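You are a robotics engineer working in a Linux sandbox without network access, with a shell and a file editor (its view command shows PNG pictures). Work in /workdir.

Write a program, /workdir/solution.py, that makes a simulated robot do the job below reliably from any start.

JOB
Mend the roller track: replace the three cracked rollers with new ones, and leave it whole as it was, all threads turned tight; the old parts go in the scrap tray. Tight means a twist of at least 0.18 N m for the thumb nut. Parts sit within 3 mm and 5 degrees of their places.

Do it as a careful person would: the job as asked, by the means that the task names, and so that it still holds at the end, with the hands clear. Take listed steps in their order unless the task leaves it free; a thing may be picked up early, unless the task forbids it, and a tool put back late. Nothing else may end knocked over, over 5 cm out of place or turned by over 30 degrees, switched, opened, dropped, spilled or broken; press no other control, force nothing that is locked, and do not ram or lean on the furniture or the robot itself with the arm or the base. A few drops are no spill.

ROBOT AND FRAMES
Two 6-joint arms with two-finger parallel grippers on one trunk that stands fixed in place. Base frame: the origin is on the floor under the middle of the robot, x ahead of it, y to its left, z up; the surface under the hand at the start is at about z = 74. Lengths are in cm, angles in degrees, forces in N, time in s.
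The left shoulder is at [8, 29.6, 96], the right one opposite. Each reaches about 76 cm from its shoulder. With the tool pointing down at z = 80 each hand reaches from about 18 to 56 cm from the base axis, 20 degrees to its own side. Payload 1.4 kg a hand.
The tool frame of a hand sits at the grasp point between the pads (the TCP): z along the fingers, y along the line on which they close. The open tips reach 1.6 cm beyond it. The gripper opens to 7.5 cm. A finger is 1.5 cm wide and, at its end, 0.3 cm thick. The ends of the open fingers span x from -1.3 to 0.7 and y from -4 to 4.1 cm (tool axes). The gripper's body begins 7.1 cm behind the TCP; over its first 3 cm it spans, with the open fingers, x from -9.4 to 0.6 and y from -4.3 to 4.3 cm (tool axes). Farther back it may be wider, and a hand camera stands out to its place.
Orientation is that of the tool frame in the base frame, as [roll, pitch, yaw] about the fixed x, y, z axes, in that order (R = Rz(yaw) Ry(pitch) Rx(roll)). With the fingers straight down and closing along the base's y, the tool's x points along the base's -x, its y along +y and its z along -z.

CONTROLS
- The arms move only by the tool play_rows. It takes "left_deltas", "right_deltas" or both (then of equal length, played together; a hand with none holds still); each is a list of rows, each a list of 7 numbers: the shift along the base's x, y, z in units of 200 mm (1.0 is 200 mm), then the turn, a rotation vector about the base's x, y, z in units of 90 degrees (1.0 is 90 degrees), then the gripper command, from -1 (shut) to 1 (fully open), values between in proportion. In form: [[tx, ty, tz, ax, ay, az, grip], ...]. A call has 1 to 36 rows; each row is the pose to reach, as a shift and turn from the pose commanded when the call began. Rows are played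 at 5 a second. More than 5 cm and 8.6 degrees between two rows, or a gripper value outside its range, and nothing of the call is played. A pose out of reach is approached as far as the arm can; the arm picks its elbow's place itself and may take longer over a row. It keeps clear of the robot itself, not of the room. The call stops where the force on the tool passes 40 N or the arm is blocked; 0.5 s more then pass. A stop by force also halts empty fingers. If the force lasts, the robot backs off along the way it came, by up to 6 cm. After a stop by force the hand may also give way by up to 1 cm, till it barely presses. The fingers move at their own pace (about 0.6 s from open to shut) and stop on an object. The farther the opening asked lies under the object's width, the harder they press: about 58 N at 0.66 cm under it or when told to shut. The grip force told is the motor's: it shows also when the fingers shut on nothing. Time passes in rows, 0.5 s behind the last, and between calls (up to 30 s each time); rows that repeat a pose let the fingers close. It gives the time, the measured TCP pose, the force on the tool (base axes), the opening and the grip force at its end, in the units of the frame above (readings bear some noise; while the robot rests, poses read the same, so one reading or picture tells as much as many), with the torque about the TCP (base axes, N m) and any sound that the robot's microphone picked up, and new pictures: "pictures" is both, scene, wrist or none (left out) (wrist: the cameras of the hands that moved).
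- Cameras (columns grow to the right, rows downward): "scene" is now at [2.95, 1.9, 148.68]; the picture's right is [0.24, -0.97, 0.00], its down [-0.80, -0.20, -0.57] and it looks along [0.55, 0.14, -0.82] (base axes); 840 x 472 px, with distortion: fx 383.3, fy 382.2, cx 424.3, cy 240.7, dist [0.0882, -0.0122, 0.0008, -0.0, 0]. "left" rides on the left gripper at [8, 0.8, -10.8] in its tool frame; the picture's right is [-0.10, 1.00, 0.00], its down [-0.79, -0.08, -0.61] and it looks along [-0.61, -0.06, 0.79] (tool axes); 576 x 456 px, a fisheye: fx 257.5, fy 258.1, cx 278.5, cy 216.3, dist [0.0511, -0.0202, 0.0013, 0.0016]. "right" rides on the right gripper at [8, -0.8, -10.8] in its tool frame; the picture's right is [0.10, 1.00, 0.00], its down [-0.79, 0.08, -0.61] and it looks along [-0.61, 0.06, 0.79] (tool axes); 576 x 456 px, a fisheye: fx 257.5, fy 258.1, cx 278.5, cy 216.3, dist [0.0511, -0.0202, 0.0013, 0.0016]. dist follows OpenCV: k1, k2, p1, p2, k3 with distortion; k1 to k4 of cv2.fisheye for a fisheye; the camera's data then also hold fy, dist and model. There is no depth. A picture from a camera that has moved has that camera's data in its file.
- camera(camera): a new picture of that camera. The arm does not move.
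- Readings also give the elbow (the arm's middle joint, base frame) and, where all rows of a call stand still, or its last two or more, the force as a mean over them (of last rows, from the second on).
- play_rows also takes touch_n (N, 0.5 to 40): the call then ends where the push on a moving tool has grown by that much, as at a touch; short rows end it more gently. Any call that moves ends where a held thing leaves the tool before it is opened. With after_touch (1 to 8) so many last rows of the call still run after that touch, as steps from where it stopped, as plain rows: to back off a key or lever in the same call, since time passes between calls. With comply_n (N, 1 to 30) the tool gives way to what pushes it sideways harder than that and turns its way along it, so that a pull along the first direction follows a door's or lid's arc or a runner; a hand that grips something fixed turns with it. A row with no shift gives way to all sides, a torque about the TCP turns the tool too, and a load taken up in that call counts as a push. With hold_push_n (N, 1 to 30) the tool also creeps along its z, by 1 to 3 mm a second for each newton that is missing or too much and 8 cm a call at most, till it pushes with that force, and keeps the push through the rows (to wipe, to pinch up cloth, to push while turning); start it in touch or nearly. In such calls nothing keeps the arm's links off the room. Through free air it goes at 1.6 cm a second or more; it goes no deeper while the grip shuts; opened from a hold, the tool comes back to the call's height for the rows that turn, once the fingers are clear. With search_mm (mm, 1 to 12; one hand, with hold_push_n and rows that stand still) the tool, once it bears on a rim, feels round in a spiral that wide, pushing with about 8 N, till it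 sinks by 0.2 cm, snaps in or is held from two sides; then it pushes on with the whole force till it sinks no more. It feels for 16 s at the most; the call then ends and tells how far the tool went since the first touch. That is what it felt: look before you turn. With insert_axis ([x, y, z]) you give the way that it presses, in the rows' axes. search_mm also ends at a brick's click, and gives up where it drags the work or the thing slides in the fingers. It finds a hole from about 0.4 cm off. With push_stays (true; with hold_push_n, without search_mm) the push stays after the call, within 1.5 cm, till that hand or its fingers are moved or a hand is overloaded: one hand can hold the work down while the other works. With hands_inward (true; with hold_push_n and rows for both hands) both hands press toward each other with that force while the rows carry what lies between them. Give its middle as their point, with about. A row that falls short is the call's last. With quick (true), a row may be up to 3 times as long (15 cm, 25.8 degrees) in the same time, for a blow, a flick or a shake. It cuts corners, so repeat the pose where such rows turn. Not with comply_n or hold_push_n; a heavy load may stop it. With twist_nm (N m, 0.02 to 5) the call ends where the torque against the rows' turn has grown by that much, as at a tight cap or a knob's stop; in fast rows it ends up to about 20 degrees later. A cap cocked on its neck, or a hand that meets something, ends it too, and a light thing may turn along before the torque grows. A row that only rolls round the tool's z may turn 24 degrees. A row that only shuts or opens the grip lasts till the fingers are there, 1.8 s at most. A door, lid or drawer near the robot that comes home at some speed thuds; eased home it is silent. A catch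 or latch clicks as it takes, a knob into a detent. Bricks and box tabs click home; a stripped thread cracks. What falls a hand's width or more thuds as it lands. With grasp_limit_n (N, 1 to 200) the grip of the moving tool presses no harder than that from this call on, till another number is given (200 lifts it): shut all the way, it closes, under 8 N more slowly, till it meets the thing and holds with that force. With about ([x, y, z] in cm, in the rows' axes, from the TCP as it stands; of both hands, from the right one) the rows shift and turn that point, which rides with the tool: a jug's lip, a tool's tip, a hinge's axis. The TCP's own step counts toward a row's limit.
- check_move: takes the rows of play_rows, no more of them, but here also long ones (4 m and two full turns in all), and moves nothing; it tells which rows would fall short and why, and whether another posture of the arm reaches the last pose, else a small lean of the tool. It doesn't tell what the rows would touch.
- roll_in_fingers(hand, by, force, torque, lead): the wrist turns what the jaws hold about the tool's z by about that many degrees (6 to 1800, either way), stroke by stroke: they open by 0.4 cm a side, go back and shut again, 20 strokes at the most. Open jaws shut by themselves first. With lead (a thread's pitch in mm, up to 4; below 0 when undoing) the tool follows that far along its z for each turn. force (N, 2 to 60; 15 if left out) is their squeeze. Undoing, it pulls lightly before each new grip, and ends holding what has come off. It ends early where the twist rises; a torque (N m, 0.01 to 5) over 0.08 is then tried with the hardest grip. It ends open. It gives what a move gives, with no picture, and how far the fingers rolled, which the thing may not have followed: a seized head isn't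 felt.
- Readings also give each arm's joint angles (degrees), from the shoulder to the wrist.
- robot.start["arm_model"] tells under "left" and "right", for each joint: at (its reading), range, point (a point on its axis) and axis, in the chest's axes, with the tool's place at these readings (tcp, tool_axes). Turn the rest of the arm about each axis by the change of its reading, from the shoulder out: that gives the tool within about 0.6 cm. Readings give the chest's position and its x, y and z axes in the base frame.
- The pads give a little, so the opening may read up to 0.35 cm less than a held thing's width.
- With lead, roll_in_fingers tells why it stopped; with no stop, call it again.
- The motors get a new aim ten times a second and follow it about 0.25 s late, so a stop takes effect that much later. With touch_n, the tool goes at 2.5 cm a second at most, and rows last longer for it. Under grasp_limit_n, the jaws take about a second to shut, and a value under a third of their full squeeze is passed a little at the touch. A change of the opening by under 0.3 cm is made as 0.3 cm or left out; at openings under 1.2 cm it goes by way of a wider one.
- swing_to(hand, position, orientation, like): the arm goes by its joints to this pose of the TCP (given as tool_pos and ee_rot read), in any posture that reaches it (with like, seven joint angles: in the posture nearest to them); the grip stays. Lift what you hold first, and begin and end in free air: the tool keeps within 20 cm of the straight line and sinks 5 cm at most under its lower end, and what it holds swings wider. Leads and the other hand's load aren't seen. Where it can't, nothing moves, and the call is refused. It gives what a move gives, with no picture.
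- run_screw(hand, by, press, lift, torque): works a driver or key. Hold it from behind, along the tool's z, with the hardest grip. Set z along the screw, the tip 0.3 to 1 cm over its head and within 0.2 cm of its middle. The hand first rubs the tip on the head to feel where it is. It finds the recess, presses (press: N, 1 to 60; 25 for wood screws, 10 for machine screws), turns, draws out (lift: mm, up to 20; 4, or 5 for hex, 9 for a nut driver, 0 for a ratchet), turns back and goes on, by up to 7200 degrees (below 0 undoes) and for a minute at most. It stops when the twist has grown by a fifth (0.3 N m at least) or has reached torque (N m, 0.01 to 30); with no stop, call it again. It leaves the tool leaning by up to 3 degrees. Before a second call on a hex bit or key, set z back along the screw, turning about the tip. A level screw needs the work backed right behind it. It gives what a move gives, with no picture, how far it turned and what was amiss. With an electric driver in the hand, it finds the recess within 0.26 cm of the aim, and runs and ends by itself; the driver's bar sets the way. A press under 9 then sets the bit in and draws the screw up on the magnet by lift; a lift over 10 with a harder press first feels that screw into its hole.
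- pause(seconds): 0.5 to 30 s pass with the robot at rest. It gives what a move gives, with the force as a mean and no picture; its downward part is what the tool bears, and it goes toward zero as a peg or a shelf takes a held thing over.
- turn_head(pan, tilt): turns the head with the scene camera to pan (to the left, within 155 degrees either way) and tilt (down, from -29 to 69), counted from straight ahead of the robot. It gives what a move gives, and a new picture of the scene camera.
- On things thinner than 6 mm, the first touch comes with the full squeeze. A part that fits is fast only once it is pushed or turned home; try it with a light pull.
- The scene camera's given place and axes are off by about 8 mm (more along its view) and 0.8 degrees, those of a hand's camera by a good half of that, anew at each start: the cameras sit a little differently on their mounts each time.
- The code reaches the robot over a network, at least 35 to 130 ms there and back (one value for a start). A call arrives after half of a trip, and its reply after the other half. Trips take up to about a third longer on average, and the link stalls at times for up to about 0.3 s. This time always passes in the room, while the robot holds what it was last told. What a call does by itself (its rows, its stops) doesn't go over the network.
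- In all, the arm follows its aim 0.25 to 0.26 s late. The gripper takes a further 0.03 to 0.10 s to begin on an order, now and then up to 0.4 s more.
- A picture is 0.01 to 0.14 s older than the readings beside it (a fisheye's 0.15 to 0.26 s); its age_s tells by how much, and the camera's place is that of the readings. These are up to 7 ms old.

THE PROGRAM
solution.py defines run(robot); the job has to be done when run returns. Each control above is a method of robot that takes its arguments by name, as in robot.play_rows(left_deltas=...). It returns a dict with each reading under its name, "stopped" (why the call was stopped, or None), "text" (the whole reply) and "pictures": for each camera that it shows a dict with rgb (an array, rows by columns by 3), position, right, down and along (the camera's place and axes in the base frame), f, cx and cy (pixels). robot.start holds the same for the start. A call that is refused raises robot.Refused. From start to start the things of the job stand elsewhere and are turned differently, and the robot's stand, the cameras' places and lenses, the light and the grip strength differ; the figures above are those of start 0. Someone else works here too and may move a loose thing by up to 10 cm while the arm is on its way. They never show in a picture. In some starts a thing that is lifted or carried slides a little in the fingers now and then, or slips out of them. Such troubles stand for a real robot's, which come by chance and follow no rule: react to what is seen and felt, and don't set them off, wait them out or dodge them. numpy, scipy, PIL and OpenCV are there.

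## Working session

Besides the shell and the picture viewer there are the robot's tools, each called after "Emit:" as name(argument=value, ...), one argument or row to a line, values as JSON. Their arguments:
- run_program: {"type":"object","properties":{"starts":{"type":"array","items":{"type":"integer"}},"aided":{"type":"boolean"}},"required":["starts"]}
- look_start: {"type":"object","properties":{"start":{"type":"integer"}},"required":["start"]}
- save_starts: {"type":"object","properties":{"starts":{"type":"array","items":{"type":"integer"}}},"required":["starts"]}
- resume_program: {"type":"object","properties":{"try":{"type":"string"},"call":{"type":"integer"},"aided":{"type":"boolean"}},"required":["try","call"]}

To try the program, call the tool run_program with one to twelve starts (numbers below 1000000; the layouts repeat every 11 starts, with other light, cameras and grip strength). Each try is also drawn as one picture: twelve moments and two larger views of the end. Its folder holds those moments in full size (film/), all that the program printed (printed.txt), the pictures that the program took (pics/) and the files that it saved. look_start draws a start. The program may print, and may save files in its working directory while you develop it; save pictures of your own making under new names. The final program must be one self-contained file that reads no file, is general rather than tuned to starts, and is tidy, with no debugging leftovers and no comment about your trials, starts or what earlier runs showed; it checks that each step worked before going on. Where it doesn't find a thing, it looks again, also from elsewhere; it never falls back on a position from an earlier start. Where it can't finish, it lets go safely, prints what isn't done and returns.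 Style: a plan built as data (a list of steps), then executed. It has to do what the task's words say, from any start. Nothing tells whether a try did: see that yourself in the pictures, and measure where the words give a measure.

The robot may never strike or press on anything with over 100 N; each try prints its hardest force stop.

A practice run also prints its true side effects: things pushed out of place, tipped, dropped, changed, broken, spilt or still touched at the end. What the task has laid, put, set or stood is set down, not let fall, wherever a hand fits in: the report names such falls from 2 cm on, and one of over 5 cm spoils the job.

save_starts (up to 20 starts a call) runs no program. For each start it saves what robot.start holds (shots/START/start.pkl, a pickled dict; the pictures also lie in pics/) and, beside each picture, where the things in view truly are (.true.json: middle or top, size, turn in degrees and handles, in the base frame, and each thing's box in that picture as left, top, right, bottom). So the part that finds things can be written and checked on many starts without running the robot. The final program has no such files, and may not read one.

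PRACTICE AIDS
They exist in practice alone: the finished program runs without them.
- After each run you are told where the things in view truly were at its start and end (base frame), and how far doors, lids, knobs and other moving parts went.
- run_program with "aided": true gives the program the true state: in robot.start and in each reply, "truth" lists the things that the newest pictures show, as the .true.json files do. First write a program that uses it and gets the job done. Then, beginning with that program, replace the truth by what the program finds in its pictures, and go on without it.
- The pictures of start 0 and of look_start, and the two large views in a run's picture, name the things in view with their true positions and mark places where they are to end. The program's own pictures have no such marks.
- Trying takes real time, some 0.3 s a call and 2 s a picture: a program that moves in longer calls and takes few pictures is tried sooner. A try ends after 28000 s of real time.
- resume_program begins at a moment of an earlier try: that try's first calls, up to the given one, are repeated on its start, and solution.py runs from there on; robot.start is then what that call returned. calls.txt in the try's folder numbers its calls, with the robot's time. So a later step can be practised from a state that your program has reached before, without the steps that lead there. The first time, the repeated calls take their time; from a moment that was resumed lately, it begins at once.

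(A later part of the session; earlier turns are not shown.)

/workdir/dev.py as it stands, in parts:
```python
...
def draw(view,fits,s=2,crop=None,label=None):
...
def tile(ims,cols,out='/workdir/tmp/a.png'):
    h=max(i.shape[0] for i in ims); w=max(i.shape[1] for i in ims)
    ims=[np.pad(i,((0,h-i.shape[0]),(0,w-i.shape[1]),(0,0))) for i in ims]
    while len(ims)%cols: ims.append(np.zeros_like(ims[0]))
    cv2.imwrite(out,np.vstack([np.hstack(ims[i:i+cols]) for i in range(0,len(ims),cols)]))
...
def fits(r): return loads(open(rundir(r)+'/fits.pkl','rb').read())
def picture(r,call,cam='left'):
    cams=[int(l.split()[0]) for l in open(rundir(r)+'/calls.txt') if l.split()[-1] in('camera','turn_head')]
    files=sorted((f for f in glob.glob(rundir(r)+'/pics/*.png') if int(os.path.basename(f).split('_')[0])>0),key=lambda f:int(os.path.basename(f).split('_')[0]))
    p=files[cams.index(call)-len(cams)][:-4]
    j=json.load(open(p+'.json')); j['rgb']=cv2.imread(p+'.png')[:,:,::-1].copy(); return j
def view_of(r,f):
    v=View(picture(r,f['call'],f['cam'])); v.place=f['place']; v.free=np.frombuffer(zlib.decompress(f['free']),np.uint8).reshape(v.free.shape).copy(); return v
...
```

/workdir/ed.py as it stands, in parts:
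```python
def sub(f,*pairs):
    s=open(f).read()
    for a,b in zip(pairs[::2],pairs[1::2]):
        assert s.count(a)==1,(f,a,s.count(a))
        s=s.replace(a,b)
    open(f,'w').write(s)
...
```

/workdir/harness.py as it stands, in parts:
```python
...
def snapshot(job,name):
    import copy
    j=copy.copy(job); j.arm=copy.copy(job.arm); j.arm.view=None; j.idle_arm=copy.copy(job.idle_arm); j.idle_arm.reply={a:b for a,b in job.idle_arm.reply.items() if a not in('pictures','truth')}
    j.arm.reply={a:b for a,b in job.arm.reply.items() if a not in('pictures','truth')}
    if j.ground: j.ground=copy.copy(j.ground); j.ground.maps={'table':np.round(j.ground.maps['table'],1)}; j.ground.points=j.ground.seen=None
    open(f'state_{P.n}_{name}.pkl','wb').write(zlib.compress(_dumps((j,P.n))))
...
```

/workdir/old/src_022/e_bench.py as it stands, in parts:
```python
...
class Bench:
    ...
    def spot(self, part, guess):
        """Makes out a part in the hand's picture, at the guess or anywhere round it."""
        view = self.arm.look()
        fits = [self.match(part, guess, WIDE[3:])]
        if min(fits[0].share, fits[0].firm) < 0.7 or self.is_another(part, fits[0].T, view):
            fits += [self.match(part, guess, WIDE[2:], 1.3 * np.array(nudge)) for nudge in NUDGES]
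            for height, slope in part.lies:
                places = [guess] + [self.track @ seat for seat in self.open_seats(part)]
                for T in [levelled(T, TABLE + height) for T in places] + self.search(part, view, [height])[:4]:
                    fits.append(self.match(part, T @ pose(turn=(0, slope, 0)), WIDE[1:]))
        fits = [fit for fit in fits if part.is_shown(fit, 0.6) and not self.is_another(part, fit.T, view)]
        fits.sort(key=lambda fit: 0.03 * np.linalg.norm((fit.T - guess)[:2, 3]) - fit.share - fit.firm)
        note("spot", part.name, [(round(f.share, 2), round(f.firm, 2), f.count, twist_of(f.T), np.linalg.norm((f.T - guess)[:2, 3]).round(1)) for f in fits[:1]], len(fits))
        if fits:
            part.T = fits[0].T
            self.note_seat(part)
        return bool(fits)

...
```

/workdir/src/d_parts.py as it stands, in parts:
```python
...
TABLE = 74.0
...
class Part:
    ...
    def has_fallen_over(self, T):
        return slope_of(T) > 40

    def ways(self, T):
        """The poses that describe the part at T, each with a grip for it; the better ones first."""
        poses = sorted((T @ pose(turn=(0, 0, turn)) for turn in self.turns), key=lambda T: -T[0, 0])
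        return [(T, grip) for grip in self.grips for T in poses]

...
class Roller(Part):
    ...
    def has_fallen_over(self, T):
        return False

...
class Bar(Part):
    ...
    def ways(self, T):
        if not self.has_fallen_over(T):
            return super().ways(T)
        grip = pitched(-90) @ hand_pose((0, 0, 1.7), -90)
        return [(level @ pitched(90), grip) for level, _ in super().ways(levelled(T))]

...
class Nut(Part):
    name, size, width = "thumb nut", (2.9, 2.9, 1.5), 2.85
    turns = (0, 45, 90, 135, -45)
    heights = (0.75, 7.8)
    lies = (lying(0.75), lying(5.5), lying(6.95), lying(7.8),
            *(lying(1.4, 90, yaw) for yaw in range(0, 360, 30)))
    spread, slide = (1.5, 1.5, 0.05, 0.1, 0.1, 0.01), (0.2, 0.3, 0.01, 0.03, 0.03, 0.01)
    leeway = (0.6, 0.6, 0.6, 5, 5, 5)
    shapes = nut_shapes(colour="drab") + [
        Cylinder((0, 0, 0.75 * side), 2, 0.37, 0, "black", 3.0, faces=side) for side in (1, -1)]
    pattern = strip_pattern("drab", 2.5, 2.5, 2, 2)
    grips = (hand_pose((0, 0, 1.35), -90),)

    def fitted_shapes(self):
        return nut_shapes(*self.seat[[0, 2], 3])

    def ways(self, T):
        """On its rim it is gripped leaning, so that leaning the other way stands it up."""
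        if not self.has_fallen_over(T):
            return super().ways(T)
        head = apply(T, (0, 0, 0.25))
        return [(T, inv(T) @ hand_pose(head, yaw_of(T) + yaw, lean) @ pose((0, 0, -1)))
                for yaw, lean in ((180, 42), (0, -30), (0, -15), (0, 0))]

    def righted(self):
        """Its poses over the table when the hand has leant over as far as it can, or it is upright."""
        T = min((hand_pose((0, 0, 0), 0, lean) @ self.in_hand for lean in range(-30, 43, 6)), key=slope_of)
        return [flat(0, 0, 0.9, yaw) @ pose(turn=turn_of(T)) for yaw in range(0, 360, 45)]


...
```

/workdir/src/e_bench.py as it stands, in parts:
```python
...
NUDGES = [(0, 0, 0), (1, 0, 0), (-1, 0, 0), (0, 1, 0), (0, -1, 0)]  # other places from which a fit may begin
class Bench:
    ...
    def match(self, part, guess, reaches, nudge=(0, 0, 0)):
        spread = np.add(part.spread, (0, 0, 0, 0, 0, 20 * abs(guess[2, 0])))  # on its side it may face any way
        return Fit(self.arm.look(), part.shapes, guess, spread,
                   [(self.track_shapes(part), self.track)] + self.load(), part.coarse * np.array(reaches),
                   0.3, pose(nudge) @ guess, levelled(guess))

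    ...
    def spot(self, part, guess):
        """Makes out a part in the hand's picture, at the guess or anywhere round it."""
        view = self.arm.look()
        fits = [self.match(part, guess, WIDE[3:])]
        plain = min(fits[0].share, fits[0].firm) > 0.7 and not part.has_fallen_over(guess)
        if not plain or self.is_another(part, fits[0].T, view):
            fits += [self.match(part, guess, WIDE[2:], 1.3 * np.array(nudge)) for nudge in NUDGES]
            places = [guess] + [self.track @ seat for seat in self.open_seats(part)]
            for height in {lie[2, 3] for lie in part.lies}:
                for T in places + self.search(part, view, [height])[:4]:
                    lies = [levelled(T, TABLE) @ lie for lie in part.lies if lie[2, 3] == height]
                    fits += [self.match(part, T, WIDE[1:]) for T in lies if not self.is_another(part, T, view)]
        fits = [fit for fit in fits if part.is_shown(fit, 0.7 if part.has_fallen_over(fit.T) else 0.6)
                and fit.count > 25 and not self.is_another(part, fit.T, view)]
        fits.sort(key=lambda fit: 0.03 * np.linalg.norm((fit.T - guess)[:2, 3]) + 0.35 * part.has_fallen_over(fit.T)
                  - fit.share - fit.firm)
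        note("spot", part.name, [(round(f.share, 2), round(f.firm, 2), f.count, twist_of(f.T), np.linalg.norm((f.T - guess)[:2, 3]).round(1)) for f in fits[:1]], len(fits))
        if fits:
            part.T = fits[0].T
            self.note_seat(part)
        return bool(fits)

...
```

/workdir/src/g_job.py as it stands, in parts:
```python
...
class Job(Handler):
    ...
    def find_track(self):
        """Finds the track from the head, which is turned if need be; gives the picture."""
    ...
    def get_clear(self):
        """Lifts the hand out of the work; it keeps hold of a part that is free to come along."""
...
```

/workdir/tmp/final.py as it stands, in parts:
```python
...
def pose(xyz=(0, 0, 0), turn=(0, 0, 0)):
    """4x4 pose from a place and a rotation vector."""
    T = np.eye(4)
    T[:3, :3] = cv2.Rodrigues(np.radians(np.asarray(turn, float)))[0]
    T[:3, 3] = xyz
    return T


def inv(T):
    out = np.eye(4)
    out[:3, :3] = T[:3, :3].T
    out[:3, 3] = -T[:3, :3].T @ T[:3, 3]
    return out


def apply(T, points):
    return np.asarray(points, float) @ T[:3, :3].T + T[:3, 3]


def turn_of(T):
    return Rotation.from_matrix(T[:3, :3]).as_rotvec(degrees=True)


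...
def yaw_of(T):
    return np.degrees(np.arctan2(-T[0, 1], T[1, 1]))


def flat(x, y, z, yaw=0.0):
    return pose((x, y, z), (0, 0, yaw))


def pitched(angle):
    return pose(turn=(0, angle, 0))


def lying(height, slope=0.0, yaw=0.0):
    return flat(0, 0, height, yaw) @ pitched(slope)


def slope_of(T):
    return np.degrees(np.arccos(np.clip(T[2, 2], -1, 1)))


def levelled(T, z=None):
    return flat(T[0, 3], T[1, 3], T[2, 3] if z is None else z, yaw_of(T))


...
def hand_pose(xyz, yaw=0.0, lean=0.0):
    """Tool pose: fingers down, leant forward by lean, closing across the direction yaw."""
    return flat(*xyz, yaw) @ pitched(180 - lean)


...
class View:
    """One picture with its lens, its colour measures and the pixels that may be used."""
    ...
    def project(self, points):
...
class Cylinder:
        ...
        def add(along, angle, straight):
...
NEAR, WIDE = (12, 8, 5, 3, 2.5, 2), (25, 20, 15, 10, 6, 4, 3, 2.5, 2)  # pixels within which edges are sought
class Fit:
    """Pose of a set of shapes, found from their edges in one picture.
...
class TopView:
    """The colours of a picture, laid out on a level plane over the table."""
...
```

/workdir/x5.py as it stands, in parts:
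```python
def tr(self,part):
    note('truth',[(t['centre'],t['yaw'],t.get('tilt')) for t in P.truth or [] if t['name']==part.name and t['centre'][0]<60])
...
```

View /workdir/tmp/a.png

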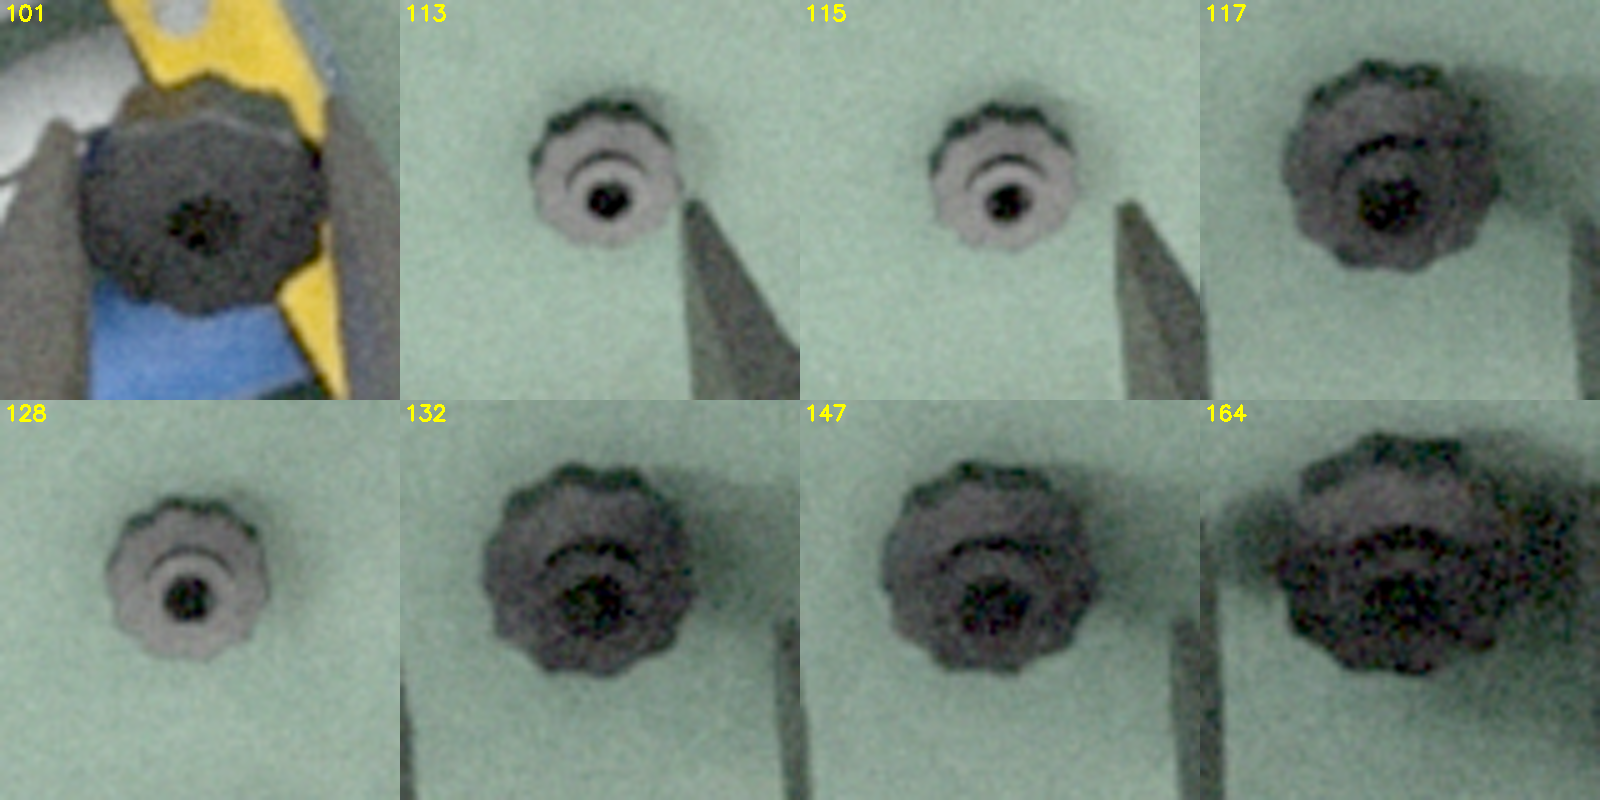

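```bash
cd /workdir && cat src/a_geometry.py src/c_arm.py; cat x5.py; cat build.py; cat harness.py
```

```text
import re
from contextlib import suppress

import cv2
import numpy as np
from scipy.optimize import least_squares
from scipy.spatial.transform import Rotation


# ---------------------------------------------------------------- rigid motions (cm, degrees)

def pose(xyz=(0, 0, 0), turn=(0, 0, 0)):
    """4x4 pose from a place and a rotation vector."""
    T = np.eye(4)
    T[:3, :3] = cv2.Rodrigues(np.radians(np.asarray(turn, float)))[0]
    T[:3, 3] = xyz
    return T


def inv(T):
    out = np.eye(4)
    out[:3, :3] = T[:3, :3].T
    out[:3, 3] = -T[:3, :3].T @ T[:3, 3]
    return out


def apply(T, points):
    return np.asarray(points, float) @ T[:3, :3].T + T[:3, 3]


def turn_of(T):
    return Rotation.from_matrix(T[:3, :3]).as_rotvec(degrees=True)


def twist_of(T):
    return np.r_[T[:3, 3], turn_of(T)]


def yaw_of(T):
    return np.degrees(np.arctan2(-T[0, 1], T[1, 1]))


def flat(x, y, z, yaw=0.0):
    return pose((x, y, z), (0, 0, yaw))


def pitched(angle):
    return pose(turn=(0, angle, 0))


def lying(height, slope=0.0, yaw=0.0):
    return flat(0, 0, height, yaw) @ pitched(slope)


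def slope_of(T):
    return np.degrees(np.arccos(np.clip(T[2, 2], -1, 1)))


def levelled(T, z=None):
    return flat(T[0, 3], T[1, 3], T[2, 3] if z is None else z, yaw_of(T))


def step_between(A, B):
    """Shift and turn, along the axes in which both are given, that take pose A to pose B."""
    return np.r_[B[:3, 3] - A[:3, 3], turn_of(B @ inv(A))]


def is_near(A, B, shift, turn):
    step = step_between(A, B)
    return np.linalg.norm(step[:3]) < shift and np.linalg.norm(step[3:]) < turn


def stepped(T, step):
    out = pose(turn=step[3:]) @ T
    out[:3, 3] = T[:3, 3] + step[:3]
    return out


def raised(T, by):
    return pose((0, 0, by)) @ T


def unit(v):
    return v / (np.linalg.norm(v, axis=-1, keepdims=True) + 1e-12)


def hand_pose(xyz, yaw=0.0, lean=0.0):
    """Tool pose: fingers down, leant forward by lean, closing across the direction yaw."""
    return flat(*xyz, yaw) @ pitched(180 - lean)



# ---------------------------------------------------------------- the arm

class Trouble(Exception):
    """A step did not turn out as it should."""


class Arm:
    """A soft arm with its hand camera. Poses are those of the true fingers, not the read ones."""

    JOINTS = [0, 1, 3, 4, 5, 6]
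    # A finger's outline (y from its pad): the outer edge, the tip, then the back edge.
    FINGER = np.array([(0.8, 2.6, -6.1), (0.72, 2.0, -4.16), (0.73, 1.56, -3.13), (0.71, 0.756, -1.17),
                       (0.7, 0.339, 1.2), (0.69, 0.26, 1.565), (0.68, 0.027, 1.57), (-0.36, 0.013, 1.61),
                       (-1.69, 0.014, 0.17), (-4.05, 0.17, -2.49), (-7.2, 0.3, -6.1)])
    # A shiver that dies away lets the joints come to rest in the middle of their friction.
    SHIVER = (2, -1.8, 1.5, -1.2, 0.9, -0.6, 0.3, 0, 0)
    SHIVER_JOINTS = np.array([0.2, 0.5, -0.45, 0.25, -0.22, 0.24])
    STIFFNESS = np.array([108, 108, 68, 13.5, 13.5, 13.5])  # N m per radian
    # Points under the gripper's body and the camera's case.
    BULK = np.array([(x, y, np.interp(x, (0.6, 4, 6, 10.3), (-7.1, -10, -8.6, -11)))
                     for x in np.linspace(-9.4, 10.3, 21) for y in np.linspace(-4.3, 4.3, 9)])

    def __init__(self, robot, side):
        self.robot, self.side, self.reply = robot, side, robot.start
        self.skew = np.eye(4)
        self.aim = self.tool
        self.opening, self.view = 7.5, None
        self.mount = inv(self.tool) @ View(robot.start["pictures"][side]).place
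        model, chest = robot.start["arm_model"][side], np.array(robot.start["chest position"])
        self.zero, self.limits, self.pivots, self.axes = (
            np.array(model[key])[self.JOINTS] for key in ("at", "range", "point", "axis"))
        self.pivots, self.axes = self.pivots + chest, unit(self.axes)
        self.home = pose(model["tcp"] + chest,
                         Rotation.from_matrix(np.transpose(model["tool_axes"])).as_rotvec(degrees=True))

    def reading(self, name):
        return np.array(self.reply[f"{self.side}_{name}"])

    @property
    def tool(self):
        turn = Rotation.from_euler("xyz", self.reading("ee_rot"), degrees=True).as_rotvec(degrees=True)
        return pose(self.reading("tool_pos"), turn) @ self.skew

    @property
    def width(self):
        return float(self.reading("gripper_width"))

    def chain(self, angles):
        """The tool's pose at these joint angles, and its step for a degree of each joint."""
        T, pivots, axes = np.eye(4), [], []
        for pivot, axis, angle in zip(self.pivots, self.axes, angles - self.zero):
            pivots.append(apply(T, pivot))
            axes.append(T[:3, :3] @ axis)
            T = T @ pose(pivot) @ pose(turn=axis * angle) @ pose(-pivot)
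        T = T @ self.home @ self.skew
        return T, np.hstack([np.radians(np.cross(axes, T[:3, 3] - pivots)), axes]).T

    def reaches(self, goal, bend=25):
        """Whether the pose is reached with the elbow bent so far and no joint at its end."""
        angles, weight = np.array([0, 45, 70, 50, 90, 0.0]), np.array([1, 1, 1, 0.35, 0.35, 0.35])
        for _ in range(50):
            T, slope = self.chain(angles)
            miss, slope = weight * step_between(T, goal), weight[:, None] * slope
            if np.linalg.norm(miss) < 0.02:
                return angles[2] > bend
            change = np.linalg.solve(slope.T @ slope + 2e-4 * np.eye(6), slope.T @ miss)
            angles = np.clip(angles + change / max(1, np.abs(change).max() / 15),
                             self.limits[:, 0] + 4, self.limits[:, 1] - 4)
        return False

    def play(self, path, openings=None, may_stop=False, **options):
        """Plays one row for each pose of the path; tells whether it got to the end."""
        openings = [self.opening] * len(path) if openings is None else openings
        while path:
            begin = self.aim @ inv(self.skew)
            rows = [[*map(float, step_between(begin, T @ inv(self.skew)) / np.repeat([20, 90], 3)),
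                     float(np.clip(opening / 3.75 - 1, -1, 1))] for T, opening in zip(path[:36], openings)]
            self.reply = self.robot.play_rows(**{f"{self.side}_deltas": rows}, **options)
            short = re.search(r"out of reach.*?row (\d+)", self.reply["text"])  # such a row ends the call
            done = int(np.clip(int(short[1]), 1, len(rows))) if short else len(rows)
            self.aim, self.opening, self.view = path[done - 1], openings[done - 1], None
            failed = self.reply["stopped"] or short and not is_near(self.aim, self.tool, 2.5, 8)
            if failed or short:
                self.aim = self.tool
            if failed and may_stop:
                return False
            if failed:
                raise Trouble((self.reply["stopped"] or "the place is out of reach").split(";")[0])
            path, openings = path[done:], openings[done:]
        return True

    def line(self, *goals, pace=1.0):
        """Rows from the present aim through the goals; each leg starts and ends gently."""
        path = [self.aim]
        for goal in goals:
            begin, step = path[-1], step_between(path[-1], goal)
            count = int(max(np.linalg.norm(step[:3]) / 2.4, np.linalg.norm(step[3:]) / 5.5) / pace) + 1
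            for t in np.arange(1, count + 1) / count:
                path.append(stepped(begin, step * (t + t * t * (3 - 2 * t)) / 2))
        return path[1:]

    def slope(self):
        return self.chain(self.reading("joint angles")[self.JOINTS])[1]

    def shiver(self, about):
        step = self.slope() @ self.SHIVER_JOINTS
        return [stepped(about, a * step) for a in self.SHIVER]

    def bearing_down(self, T, force):
        """The aim at which the tool, held up at T, bears straight down with that force."""
        slope = self.slope()
        torques = -force * np.degrees(slope[2]) / 100
        return stepped(T, slope @ np.degrees(torques / self.STIFFNESS))

    def move(self, *goals, pace=1.0):
        self.play(self.line(*goals, pace=pace))

    def press(self, *goals, pace=0.3):
        """Aims beyond what is touched; the joints' softness makes a light, steady force of it."""
        self.play(self.line(*goals, pace=pace) + self.shiver(goals[-1]))

    def rub(self, T):
        """Bears lightly on what holds the tool up at T and feels round for a hole."""
        aim, turns = self.bearing_down(T, 1.8), np.arange(1, 26) / 7
        spiral = np.minimum(0.2 + 0.12 * turns, 0.6) * np.exp(2j * np.pi * turns)
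        self.play(self.line(aim, pace=0.2) + [pose((d.real, d.imag, 0)) @ aim for d in spiral]
                  + self.shiver(aim)[2:])

    def settle(self, *goals, pace=1.0):
        """Comes to rest in free air, and learns how far the tool hangs from its aim."""
        self.press(*goals, pace=pace)
        lag = step_between(self.aim, self.tool)
        if np.linalg.norm(lag[:3]) > 1.0 and np.linalg.norm(self.reading("force")) > 5:
            raise Trouble("the hand meets something")
        self.aim = stepped(self.aim, lag * (1.0 if np.linalg.norm(lag[:3]) > 0.3 else 0.6))

    def set_jaws(self, opening):
        self.play([self.aim] * 2, [opening] * 2)

    def finger_outlines(self, width):
        return [(self.FINGER + (0, width / 2, 0)) * (1, sign, 1) for sign in (-1, 1)]

    def look(self):
        """The picture of the hand's camera since the last move, with the hand itself ruled out."""
        if self.view is None:
            self.view = view = View(self.robot.camera(camera=self.side)["pictures"][self.side])
            view.place = self.tool @ self.mount
            fingers = [view.project(apply(self.tool, outline)) for outline in self.finger_outlines(self.width)]
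            for finger in fingers:
                view.cover(finger)
            (u0, v0), (u1, v1) = fingers[0][0], fingers[1][0]
            view.cover([(u0, v0 - 3), (u1, v1 - 3), (u1 + 70, 460), (u0 - 70, 460)])
        return self.view

    def find_mount(self):
        """Finds where the camera truly sits from the dark fingers in its picture."""
        view = View(self.robot.camera(camera=self.side)["pictures"][self.side])
        view.place = self.mount
        edges = [Line(p[k], p[k + 1], (0, -sign, 0) if k < 5 else (0, 0, -1) if k == 5 else (0, sign, 0), "dark")
                 for p, sign in zip(self.finger_outlines(self.width), (-1, 1)) for k in range(1, 9)]
        rows = np.concatenate([edge.outline(None, 0.25) for edge in edges])
        shifts = np.stack(np.meshgrid(*[np.arange(-1.5, 1.51, 0.1)] * 3), -1).reshape(-1, 1, 3)
        inner, outer = (view.sample(view.sharp["dark"], view.project(rows[:, 0] + shifts + side * rows[:, 2]))
                        for side in (0.12, -0.12))
        begin = pose(shifts[np.clip(inner - outer, -10, 12).mean(1).argmax(), 0])
        fit = Fit(view, edges, np.eye(4), (1, 1, 1, 0.3, 0.3, 0.3), reaches=(4, 3, 2, 2), gap=0.25, begin=begin)
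        if fit.share > 0.7:
            self.mount = inv(fit.T) @ self.mount
        return fit.share > 0.7

    def find_skew(self, sightings):
        """Learns how the fingers lie against their readings from (tool, seen) poses of one level thing."""
        sightings = [(tool @ inv(self.skew), inv(seen) @ tool, seen) for tool, seen in sightings]
        first = levelled(sightings[0][2])

        def misses(p):
            skew, thing = pose(p[:3], p[3:6]), first @ pose(p[6:9], p[9:])
            return np.concatenate([p[:6] / np.repeat([0.3, 4], 3), p[9:11] / 0.3] + [
                step_between(read @ skew, thing @ tool) / np.repeat([0.12, 0.3], 3) for read, tool, _ in sightings])

        p = least_squares(misses, np.zeros(12), loss="soft_l1").x
        skew = pose(p[:3], p[3:6])
        self.aim, self.skew = self.aim @ inv(self.skew) @ skew, skew
        return first @ pose(p[6:9], p[9:])

def tr(self,part):
    note('truth',[(t['centre'],t['yaw'],t.get('tilt')) for t in P.truth or [] if t['name']==part.name and t['centre'][0]<60])
def fail(self,e):
    note('FAILED',e,[(f.name,f.lineno) for f in traceback.extract_tb(e.__traceback__)[1:]]); self.get_clear()
    if self.held: self.put_aside()
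def drops(self,name,places):
    part=getattr(self,name)
    for at,turn in places:
        try:
            self.find(part)
            if name=='bar' and part.seat is not None: self.remove_bar(); self.find(part)
            if name=='nut' and part.seat is not None: self.remove_nut(); self.find(part)
            self.take(part); self.lift()
            self.travel(self.hand_for(self.track@flat(*at,turn[1])@pitched(turn[0])))
            self.arm.set_jaws(6); note('DROPPED',at,turn); self.unseat(self.held); self.held=None; self.get_clear()
            self.ground = TopView(self.find_track(), TABLE); self.track = levelled(self.track, TABLE)
            tr(self,part); snapshot(self,'dropped')
            self.find(part); note('FOUND',twist_of(inv(self.track)@self.place_of(part))); tr(self,part)
        except (Trouble,P.Refused) as e: fail(self,e)
Job.drops=drops
def checks(self):
    for x,y,yaw,roll in [(-14,0,0,r) for r in (-45,-50,-55,-60,-65)]+[(-18,0,0,-45),(-18,0,0,-50),(-16,10,0,-50),(-16,-8,0,-50),(-16,20,0,-50),(-16,20,0,-60),(-16,10,0,-60),(-5,35,0,-60)]:
        H=self.track@flat(x,y,1.3,yaw)@pitched(roll)@Bar.grips[0]
        row=[*map(float,step_between(self.arm.aim@inv(self.arm.skew),H@inv(self.arm.skew))/np.repeat([20,90],3)),0.]
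        r=self.robot.check_move(left_deltas=[row]); note(x,y,roll,H[:3,3],self.arm.reaches(H),r['text'][:300],[k for k in r])
def stop(self): raise SystemError
Job.checks=checks; Job.stop=stop
def flip(self,deg):
    part=self.nut
    self.look_for(part)
    part.ways=lambda T:[(T,inv(T)@hand_pose(apply(T,(0,0,.25)),yaw_of(T)+180,5)@pose((0,0,-1)))]
    try: self.take(part)
    finally: del part.ways
    self.lift(); self.travel(hand_pose(apply(self.track,(-18,-3,3.2)),deg,-36)); self.arm.set_jaws(6); self.unseat(part); self.held=None; self.get_clear()
    self.ground = TopView(self.find_track(), TABLE); self.track = levelled(self.track, TABLE); tr(self,part)
Job.flip=flip
def once(self,name):
    part=getattr(self,name)
    for _ in range(3):
        try:
            self.find(part); tr(self,part)
            self.take(part); self.lift(); self.put_aside(); note('PUT ASIDE'); tr(self,part); return
        except (Trouble,P.Refused) as e: fail(self,e)
Job.once=once
Job.give_up=stop
Job.start_nut=stop
"""build.py [state=glob] [plan=list] [extra=file] [troubles=n] [recover=1]"""
import sys,glob,base64
a=dict(x.split('=',1) for x in sys.argv[1:])
s=''.join(open(f).read() for f in sorted(glob.glob('src/[a-z]_*.py')))
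st=None
if 'state' in a:
    f,=glob.glob(a['state']); print(f); st=base64.b64encode(open(f,'rb').read()).decode()
s+=open('harness.py').read()+f'\nSTATE={st!r}\nPLAN={a.get("plan")}\nTROUBLES={a.get("troubles",8)}\nRECOVER={a.get("recover",0)}\n'+(open(a['extra']).read() if 'extra' in a else '')
compile(s,'solution.py','exec'); open('solution.py','w').write(s)

# ---- development harness
import pickle,io,base64,zlib,traceback,time as _time
np.set_printoptions(precision=2,suppress=True,linewidth=200)
class Proxy:
    def __init__(s,r,n=0): s._r=r; s.n=n; s.start=r.start; s.Refused=r.Refused; s.t=r.start.get('time',0); s.truth=r.start.get('truth'); s.pics=0
    def __getattr__(s,k):
        f=getattr(s._r,k)
        def g(**kw):
            r=f(**kw); s.n+=1; r.setdefault("pictures",{}); s.t=r.get('time',s.t)
            if r.get('truth'): s.truth=r['truth']
            for c,p in r['pictures'].items(): p['call']=s.n; p['cam']=c; s.pics+=1
            ex=[l for l in r['text'].split('\n') if l and not l.startswith(('time','left_','right_','chest','head','left joints','right joints','stops so far'))]
            if k=='play_rows' and (r['stopped'] or ex): note('  !!',ex)
            CALLS.append((s.n,k,{a:b for a,b in r.items() if a.startswith('left_') or a=='time'}))
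            return r
        return g
JOBS=[];FITS=[];CALLS=[];P=None;LOG=[]
def note(*a,job=None,name=None):
    if job: snapshot(job,name)
    if name=='trouble': a+=([(f.name,f.lineno) for f in traceback.extract_tb(a[2].__traceback__)[1:]],)
    LOG.append(' '.join([f'[{P.n} {P.t:.0f}s]']+[str(np.round(x,2) if isinstance(x,(float,np.ndarray,np.floating)) else x) for x in a])); open('log.txt','a').write(LOG[-1]+'\n')
def _dumps(o):
    class K(pickle.Pickler):
        def persistent_id(s,x):
            if isinstance(x,Proxy): return 'ROBOT'
            if isinstance(x,type) and globals().get(x.__name__) is x and x.__name__ in ('Job','Arm','Box','Cylinder','Line','Roller','Bar','Nut','Tray','TopView','View'): return x.__name__
    b=io.BytesIO(); K(b,2).dump(o); return b.getvalue()
def _loads(b):
    class U(pickle.Unpickler):
        def persistent_load(s,x): return P if x=='ROBOT' else globals()[x]
    return U(io.BytesIO(b)).load()
_Fit=Fit
class Fit(_Fit):
    def __init__(s,view,shapes,*a,**kw):
        _Fit.__init__(s,view,shapes,*a,**kw)
        if not hasattr(view,'zfree'): view.zfree=zlib.compress(view.free.tobytes(),1)
        FITS.append(dict(call=view.lens.get('call'),cam=view.lens.get('cam'),place=view.place.copy(),free=view.zfree,shapes=shapes,a=a,kw=kw,T=s.T,share=s.share,count=s.count))
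def snapshot(job,name):
    import copy
    j=copy.copy(job); j.arm=copy.copy(job.arm); j.arm.view=None; j.idle_arm=copy.copy(job.idle_arm); j.idle_arm.reply={a:b for a,b in job.idle_arm.reply.items() if a not in('pictures','truth')}
    j.arm.reply={a:b for a,b in job.arm.reply.items() if a not in('pictures','truth')}
    if j.ground: j.ground=copy.copy(j.ground); j.ground.maps={'table':np.round(j.ground.maps['table'],1)}; j.ground.points=j.ground.seen=None
    open(f'state_{P.n}_{name}.pkl','wb').write(zlib.compress(_dumps((j,P.n))))
def restore(b):
    job,n=_loads(zlib.decompress(b))
    g=job.ground
    if g: g.points=np.dstack([np.moveaxis(np.indices(g.SIZE),0,-1)*g.CELL+g.CORNER,np.full(g.SIZE,g.height)])
    for r in job.rollers:
        q=Roller(r.colour); q.seat,q.T,q.in_hand,q.aside=r.seat,r.T,r.in_hand,r.aside; r.__dict__.update(q.__dict__)
    return job,n
_run=run
def run(robot):
    global P,Job,make_plan
    P=Proxy(robot); t0=_time.time()
    try:
        if STATE:
            job,P.n=restore(base64.b64decode(STATE)); J=Job
            if RECOVER: job.get_clear()
            else:
                once=[J.take_stock]
                def skip(self): J.take_stock=once[0]
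                J.take_stock=skip
            J.__init__=lambda self,robot: self.__dict__.update(job.__dict__) or JOBS.append(self)
        if PLAN:
            real=make_plan; todo=[PLAN]
            make_plan=lambda job: [(p[0],p[0],p[1:]) for p in todo.pop()] if todo else real(job)
        _run(P); note("END")
        if STATE: snapshot(JOBS[-1],"end")
    except Exception: note(traceback.format_exc()); print(traceback.format_exc()[-600:])
    finally:
        open('fits.pkl','wb').write(_dumps((FITS,CALLS))); print(f'pics {P.pics} real {_time.time()-t0:.0f}s')
```

```bash
cd /workdir && cat > tmp/v.py <<'E'
exec(open('/workdir/dev.py').read())
N=Nut()
ims=[]
for c in (115,117,128,132,147,164):
    j=picture('038_start108',c); v=View(j)
    out=[]
    for slope in (0,180):
        g=flat(37,12.3,74.75)@pitched(slope)
        fs=[Fit(v,N.shapes,g,N.spread,(),WIDE[2:],0.3,pose(0.6*np.array(n))@g,levelled(g)) for n in NUDGES]
        f=max(fs,key=lambda f:f.share+f.firm); out.append((round(f.share,2),round(f.firm,2),f.count))
        uv=v.project(f.T[None,:3,3])[0]
        ims.append(draw(v,[f],4,(uv[0]-37,uv[1]-37,74,74),f'{c} {slope} {f.share:.2f} {f.firm:.2f}'))
    print(c,out)
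tile(ims,6)
E
python tmp/v.py
```

```text
115 [(0.73, 0.69, 50), (0.97, 0.96, 74)]
117 [(0.5, 0.43, 39), (0.66, 0.59, 55)]
128 [(0.77, 0.72, 57), (1.0, 1.0, 78)]
132 [(0.47, 0.47, 34), (0.63, 0.62, 49)]
147 [(0.41, 0.41, 33), (0.63, 0.61, 52)]
164 [(0.37, 0.35, 36), (0.57, 0.48, 42)]
```

View /workdir/tmp/a.png

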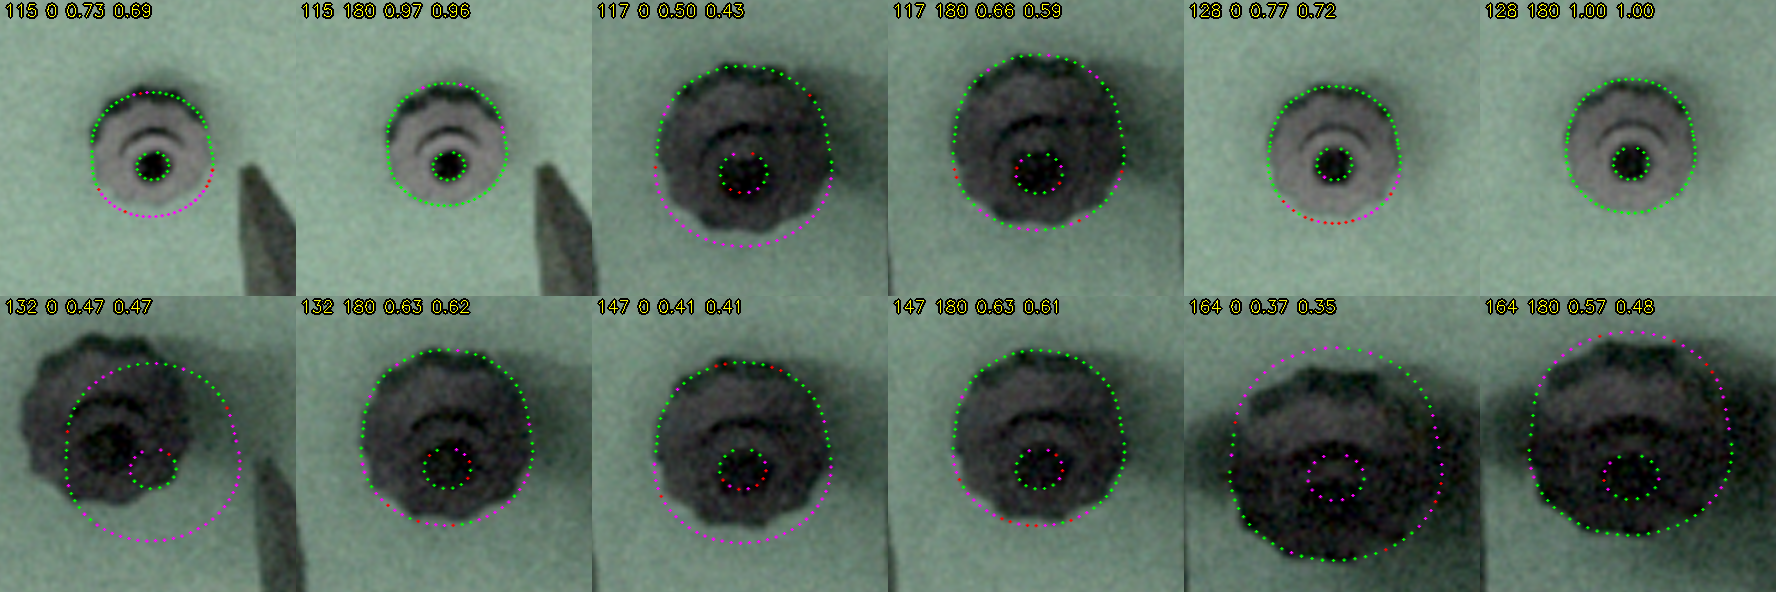

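```bash
cd /workdir && cat ed.py && cat > tmp/e.py <<'E'
exec(open('/workdir/ed.py').read())
sub('src/d_parts.py','''    lies = (lying(0.75), lying(5.5), lying(6.95), lying(7.8),
''','''    lies = (lying(0.75), lying(5.5), lying(6.95), lying(7.8), lying(0.75, 180),
''')
sub('src/d_parts.py','''        """On its rim it is gripped leaning, so that leaning the other way stands it up."""
        if not self.has_fallen_over(T):
            return super().ways(T)
        head = apply(T, (0, 0, 0.25))
        return [(T, inv(T) @ hand_pose(head, yaw_of(T) + yaw, lean) @ pose((0, 0, -1)))
                for yaw, lean in ((180, 42), (0, -30), (0, -15), (0, 0))]
''','''        """It is gripped leaning, so that leaning the other way turns it from head to rim to upright."""
        if not self.has_fallen_over(T):
            return super().ways(T)
        head = apply(T, (0, 0, 0.25))
        stances = [(yaw_of(T) + yaw, lean) for yaw, lean in ((180, 42), (0, -30), (0, -15), (0, 0))]
        if slope_of(T) > 135:
            head[2] += 0.65
            stances = [(yaw, 42) for yaw in sorted(range(-150, 151, 30), key=abs)]
        return [(T, inv(T) @ hand_pose(head, *stance) @ pose((0, 0, -1))) for stance in stances]
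''')
sub('src/d_parts.py','''        T = min((hand_pose((0, 0, 0), 0, lean) @ self.in_hand for lean in range(-30, 43, 6)), key=slope_of)
        return [flat(0, 0, 0.9, yaw) @ pose(turn=turn_of(T)) for yaw in range(0, 360, 45)]
''','''        least = -36 if slope_of(self.T) > 135 else -30
        T = min((hand_pose((0, 0, 0), 0, lean) @ self.in_hand for lean in range(least, 43, 6)), key=slope_of)
        height = np.interp(slope_of(T), (30, 90), (0.9, 1.4))
        return [flat(0, 0, height, yaw) @ pose(turn=turn_of(T)) for yaw in range(0, 360, 45)]
''')
sub('src/e_bench.py','''        plain = min(fits[0].share, fits[0].firm) > 0.7 and not part.has_fallen_over(guess)
''','''        # The nut looks much the same on its head, so its other ways of lying are always tried.
        plain = min(fits[0].share, fits[0].firm) > 0.7 and not part.has_fallen_over(guess) and part is not self.nut
''')
E
python tmp/e.py
cat > tmp/v.py <<'E'
exec(open('/workdir/dev.py').read())
import re
N=Nut()
for d in sorted(glob.glob('/workdir/runs/037_*')):
    r=os.path.basename(d)
    calls=[int(re.match(r'\[(\d+)',l)[1]) for l in open(d+'/log.txt') if 'spot thumb nut' in l]
    F,_=fits(r)
    for c in calls:
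        fs=[f for f in F if f['call']==c and len(f['shapes'])==4 and f['shapes'][0].radius==1.4]
        if not fs: continue
        f=max(fs,key=lambda f:f['share']); v=view_of(r,f); out=[]
        for slope,z,yaws in ((0,0,[0]),(180,0,[0]),(90,.65,range(0,360,30))):
            qs=[]
            for yaw in yaws:
                g=levelled(f['T'])@lying(z,slope,yaw)
                qs+=[Fit(v,N.shapes,g,np.add(N.spread,(0,0,0,0,0,20*abs(g[2,0]))),f['a'][2],WIDE[1:],0.3,g,levelled(g))]
            q=max(qs,key=lambda f:f.share+f.firm); out.append((round(q.share,2),round(q.firm,2)))
        print(r,c,out)
E
python tmp/v.py
```

```text
def sub(f,*pairs):
    s=open(f).read()
    for a,b in zip(pairs[::2],pairs[1::2]):
        assert s.count(a)==1,(f,a,s.count(a))
        s=s.replace(a,b)
    open(f,'w').write(s)
def between(f,a,b,new):
    s=open(f).read(); assert s.count(a)==1,(a,s.count(a)); i=s.index(a); j=s.index(b,i+len(a)) if b else len(s)
    open(f,'w').write(s[:i]+new+s[j:])
037_start18 368 [(0.9, 0.88), (0.58, 0.54), (0.53, 0.46)]
037_start31 377 [(0.99, 0.99), (0.68, 0.61), (0.61, 0.57)]
037_start32 370 [(0.98, 0.97), (0.51, 0.38), (0.6, 0.48)]
037_start33 382 [(0.95, 0.91), (0.56, 0.54), (0.54, 0.52)]
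037_start34 352 [(0.98, 0.97), (0.63, 0.6), (0.62, 0.57)]
037_start35 396 [(0.93, 0.93), (0.66, 0.66), (0.59, 0.57)]
037_start36 363 [(0.95, 0.93), (0.55, 0.46), (0.56, 0.46)]
037_start37 373 [(0.95, 0.91), (0.63, 0.54), (0.59, 0.53)]
037_start38 358 [(0.99, 0.99), (0.66, 0.6), (0.57, 0.5)]
037_start39 357 [(0.97, 0.94), (0.5, 0.41), (0.65, 0.62)]
037_start40 379 [(0.78, 0.72), (0.67, 0.65), (0.54, 0.52)]
037_start41 354 [(0.93, 0.88), (0.63, 0.6), (0.54, 0.47)]
```

```bash
cd /workdir && cat > tmp/e.py <<'E'
exec(open('/workdir/ed.py').read())
sub('src/e_bench.py','''0.03 * np.linalg.norm((fit.T - guess)[:2, 3]) + 0.35 * part.has_fallen_over(fit.T)
                  - fit.share - fit.firm)
''','''0.03 * np.linalg.norm((fit.T - guess)[:2, 3]) - fit.share - fit.firm
                  + np.interp(slope_of(fit.T), (40, 90, 180), (0, 0.35, 0.1)))
''')
E
python tmp/e.py && python build.py && cat lg
```

```text
#!/bin/bash
cat runs/$1*/log.txt | sed 's/np.float64//g;s/array//g;s/  */ /g' | cut -c1-${2:-170}
```

Emit:
run_program(
  starts=[108],
)

```text
start 108: the program ran to its end; ended at 992 s after 486 calls; force stops 0; side effects: none; picture: runs/039_start108/film.png
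truly, at the start (base frame, cm): track frame middle [53.4, 18.4, 77.6], turned -83.0 degrees; blue roller middle [52.0, 55.5, 76.4], turned -84.0 degrees; blue roller middle [52.4, 26.1, 78.0], turned -83.0 degrees; blue roller middle [52.5, 50.4, 76.4], turned -84.0 degrees; blue roller middle [53.7, 15.8, 78.0], turned -83.0 degrees; blue roller middle [54.4, 10.6, 78.0], turned -83.0 degrees; blue roller middle [53.1, 45.2, 76.4], turned -84.0 degrees; guide bar middle [44.8, 17.3, 79.4], turned -83.0 degrees; guide bar middle [62.0, 19.5, 79.4], turned -83.0 degrees; thumb nut middle [44.8, 17.3, 80.9], turned -83.0 degrees; thumb nut middle [62.0, 19.5, 80.9], turned -83.0 degrees; cracked roller middle [51.7, 31.3, 78.0], turned -83.0 degrees; cracked roller middle [53.1, 21.0, 78.0], turned -83.0 degrees; cracked roller middle [55.1, 5.5, 78.0], turned -83.0 degrees; scrap top [52.8, -8.3, 74.4], turned -90.0 degrees; scrap tray middle [52.8, -8.3, 76.0], turned -90.0 degrees
truly, at the end (base frame, cm): track frame middle [53.4, 18.4, 77.6], turned -83.0 degrees; blue roller middle [55.1, 5.5, 78.0], turned -82.0 degrees; blue roller middle [52.4, 26.2, 78.0], turned -83.0 degrees; blue roller middle [53.1, 21.0, 78.0], turned -83.0 degrees; blue roller middle [53.7, 15.9, 78.0], turned -83.0 degrees; blue roller middle [54.4, 10.7, 78.0], turned -83.0 degrees; blue roller middle [51.7, 31.3, 78.0], turned -83.0 degrees; guide bar middle [44.8, 17.2, 79.4], turned -83.0 degrees; guide bar middle [62.0, 19.5, 79.4], turned -83.0 degrees; thumb nut middle [44.8, 17.3, 80.9], turned 20.0 degrees; thumb nut middle [62.0, 19.5, 80.9], turned -83.0 degrees; cracked roller middle [52.5, -12.4, 76.0], turned -88.0 degrees; cracked roller middle [52.7, -3.9, 76.0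], turned -97.0 degrees; cracked roller middle [52.7, -7.8, 76.0], turned -91.0 degrees; scrap top [52.8, -7.9, 74.4], turned -91.0 degrees; glasses case middle [37.8, -37.0, 75.8], turned -3.0 degrees
The track is mended.
pics 149 real 1738s
```

```bash
cd /workdir && cp old/final_038.py solution.py; ./lg 039_start108 200 | head -50; ls runs/039_start108 | tr '\n' ' '
```

```text
[5 12s] track in scene (0.8018416392182255, 545)
[7 19s] sighting 0.96 [53.12 18.73 73.67 -1.51 0.87 11.95]
[9 23s] sighting 0.95 [54.36 18.72 73.91 -1.72 -0.28 11.68]
[11 27s] sighting 0.96 [52.88 18.46 73.46 -1.58 -0.12 11.9 ]
[13 33s] sighting 0.9 [53.1 19.3 73.53 0.48 2.43 12.01]
[15 41s] sighting 0.89 [53. 19.24 74.01 -0.9 -0.41 11.94]
[15 41s] survey [-0.2 0.35 -0.32 -0.29 -0.03 4.32] [53.26 18.71 73.99 -0.49 1.02 7.8 ] ['pale', 'blue', 'pale', 'blue', 'blue', 'pale', 'blue', 'blue', 'blue'] [([53.3, 45.8, 76.4]), ([52.7, 50.9, 76.
[15 41s] STEP take off the near thumb nut
[21 50s] take thumb nut [ 0.03 0.02 -0.04 -0.03 -0.13 0.19]
[80 226s] nut bias 14 [-0.03 -0.11 -0. ]
[81 227s] pull 0.05 [-1.6 -0.7 -9.5]
[87 241s] nut bias 15 [-0.01 -0.11 -0. ]
[88 242s] pull 0.1 [ 3.6 -1. -5.2]
[94 255s] nut bias 16 [ 0.05 -0.08 -0. ]
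[95 256s] pull 0.93 [-0.9 0. -1.2]
[102 273s] lowered thumb nut [-0.05 -0.09 0.18 -0.16 0.13 -0.09] [ 0.1 -0.5 3.6]
[105 276s] STEP take off the near guide bar
[107 280s] sits guide bar 0.0 1.0 113 0.06
[113 287s] take guide bar [ 0.08 0. -0.05 0. -0.26 0.06]
[119 294s] bar bias [-0.07 -0.09 0.02] 1.8
[125 306s] lowered guide bar [ 0.05 -0.23 0.25 -0.64 0.01 0.07] [-1.4 0.5 3.1]
[128 308s] STEP scrap cracked roller 1
[130 315s] sits cracked roller 13.0 0.94 104 0.08
[136 323s] take cracked roller [-0.04 0.01 0.01 0.14 -0.01 0.15]
[140 327s] draw [ 9.11 12.98 3.96] [-0.7 -0.3 -1.4]
[142 331s] draw [ 8.8 12.99 3.95] [-0.6 0.1 -0.5]
[144 334s] draw [ 7.64 13.19 3.61] [-1.8 0.2 -0.6]
[146 337s] draw [ 6.29 13. 3.8 ] [-0.2 -1. -1.2]
[150 344s] spot scrap tray [(0.97, 0.93, 225, ([53.39, -7.89, 75.97, -0.83, 0.68, 0.72]), (0.6))] 1
[150 344s] tray 00000000000000000000000000000000000000000000000000000000000000000
[150 344s] lane -3.9
[154 355s] lowered cracked roller [-0.13 -0.02 0.21 -0.22 0.17 -0.07] [-0.8 0.2 0.9]
[156 357s] STEP fit a sound roller as number 1
[158 365s] spot sound roller [(0.88, 0.82, 211, ([53.26, 45.47, 76.35, 0.01, -0.11, 6.18]), (0.3))] 1
[158 365s] crowding 0
[166 375s] take sound roller [ 0.06 0.03 0.03 0.11 -0.21 0.05]
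[170 378s] slid sound roller [ 0.06 0. 0.02 0.09 -0.09 0.13]
[177 392s] before [ 7.26 13.06 4.57] [-0.04 8.21 0.11]
[180 397s] pushed [ 8.57 12.96 4.09] [ 0.5 -0.6 -1.4]
[182 400s] down [ 9.03 12.95 3.99] [-0.8 -1.4 -0.6]
[184 403s] down [ 9.17 12.94 4.02] [ 0.5 0.4 -0.1]
[186 407s] down [ 9.06 12.92 4.12] [ 0.1 -0.1 -0.3]
[190 412s] sits sound roller 13.0 0.94 106 0.12
[190 412s] STEP scrap cracked roller 3
[192 416s] sits cracked roller 2.6 0.89 101 0.1
[198 423s] take cracked roller [-0.06 0. -0.06 0.15 0.12 0.24]
[202 428s] draw [9.16 2.54 3.95] [ 1.2 -1. -0.6]
[204 431s] draw [8.8 2.54 3.95] [-0.2 0. -0.3]
[206 434s] draw [7.63 2.72 3.63] [ 0.2 -0.3 -1. ]
[208 437s] draw [6.32 2.69 3.85] [ 0.5 0. -0.9]
calls.txt film film.png fits.pkl log.txt pics printed.txt solution.py state_105_remove_bar.pkl state_128_scrap_roller.pkl state_156_fit_roller.pkl state_15_remove_nut.pkl state_190_scrap_roller.pkl state_218_fit_roller.pkl state_252_scrap_roller.pkl state_280_fit_roller.pkl state_312_check_rollers.pkl state_316_seat_bar.pkl state_351_start_nut.pkl state_376_tighten_nut.pkl state_479_check_rollers.pkl state_483_inspect.pkl 
```

```bash
cd /workdir && cat >> x5.py <<'E'
def adopt(self):
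    a=self.arm; a.reply=P.start; a.aim=a.tool; a.opening=a.width; a.view=None
    self.nut.aside=False; self.nut.T=flat(40,14,74.75); self.held=None
    self.get_clear(); self.ground = TopView(self.find_track(), TABLE); self.track = levelled(self.track, TABLE); tr(self,self.nut); snapshot(self,'adopted')
Job.adopt=adopt
E
python build.py state='runs/039_start108/state_105_*' plan="[('adopt',),('once','nut'),('stop',)]" extra=x5.py
```

```text
runs/039_start108/state_105_remove_bar.pkl
```

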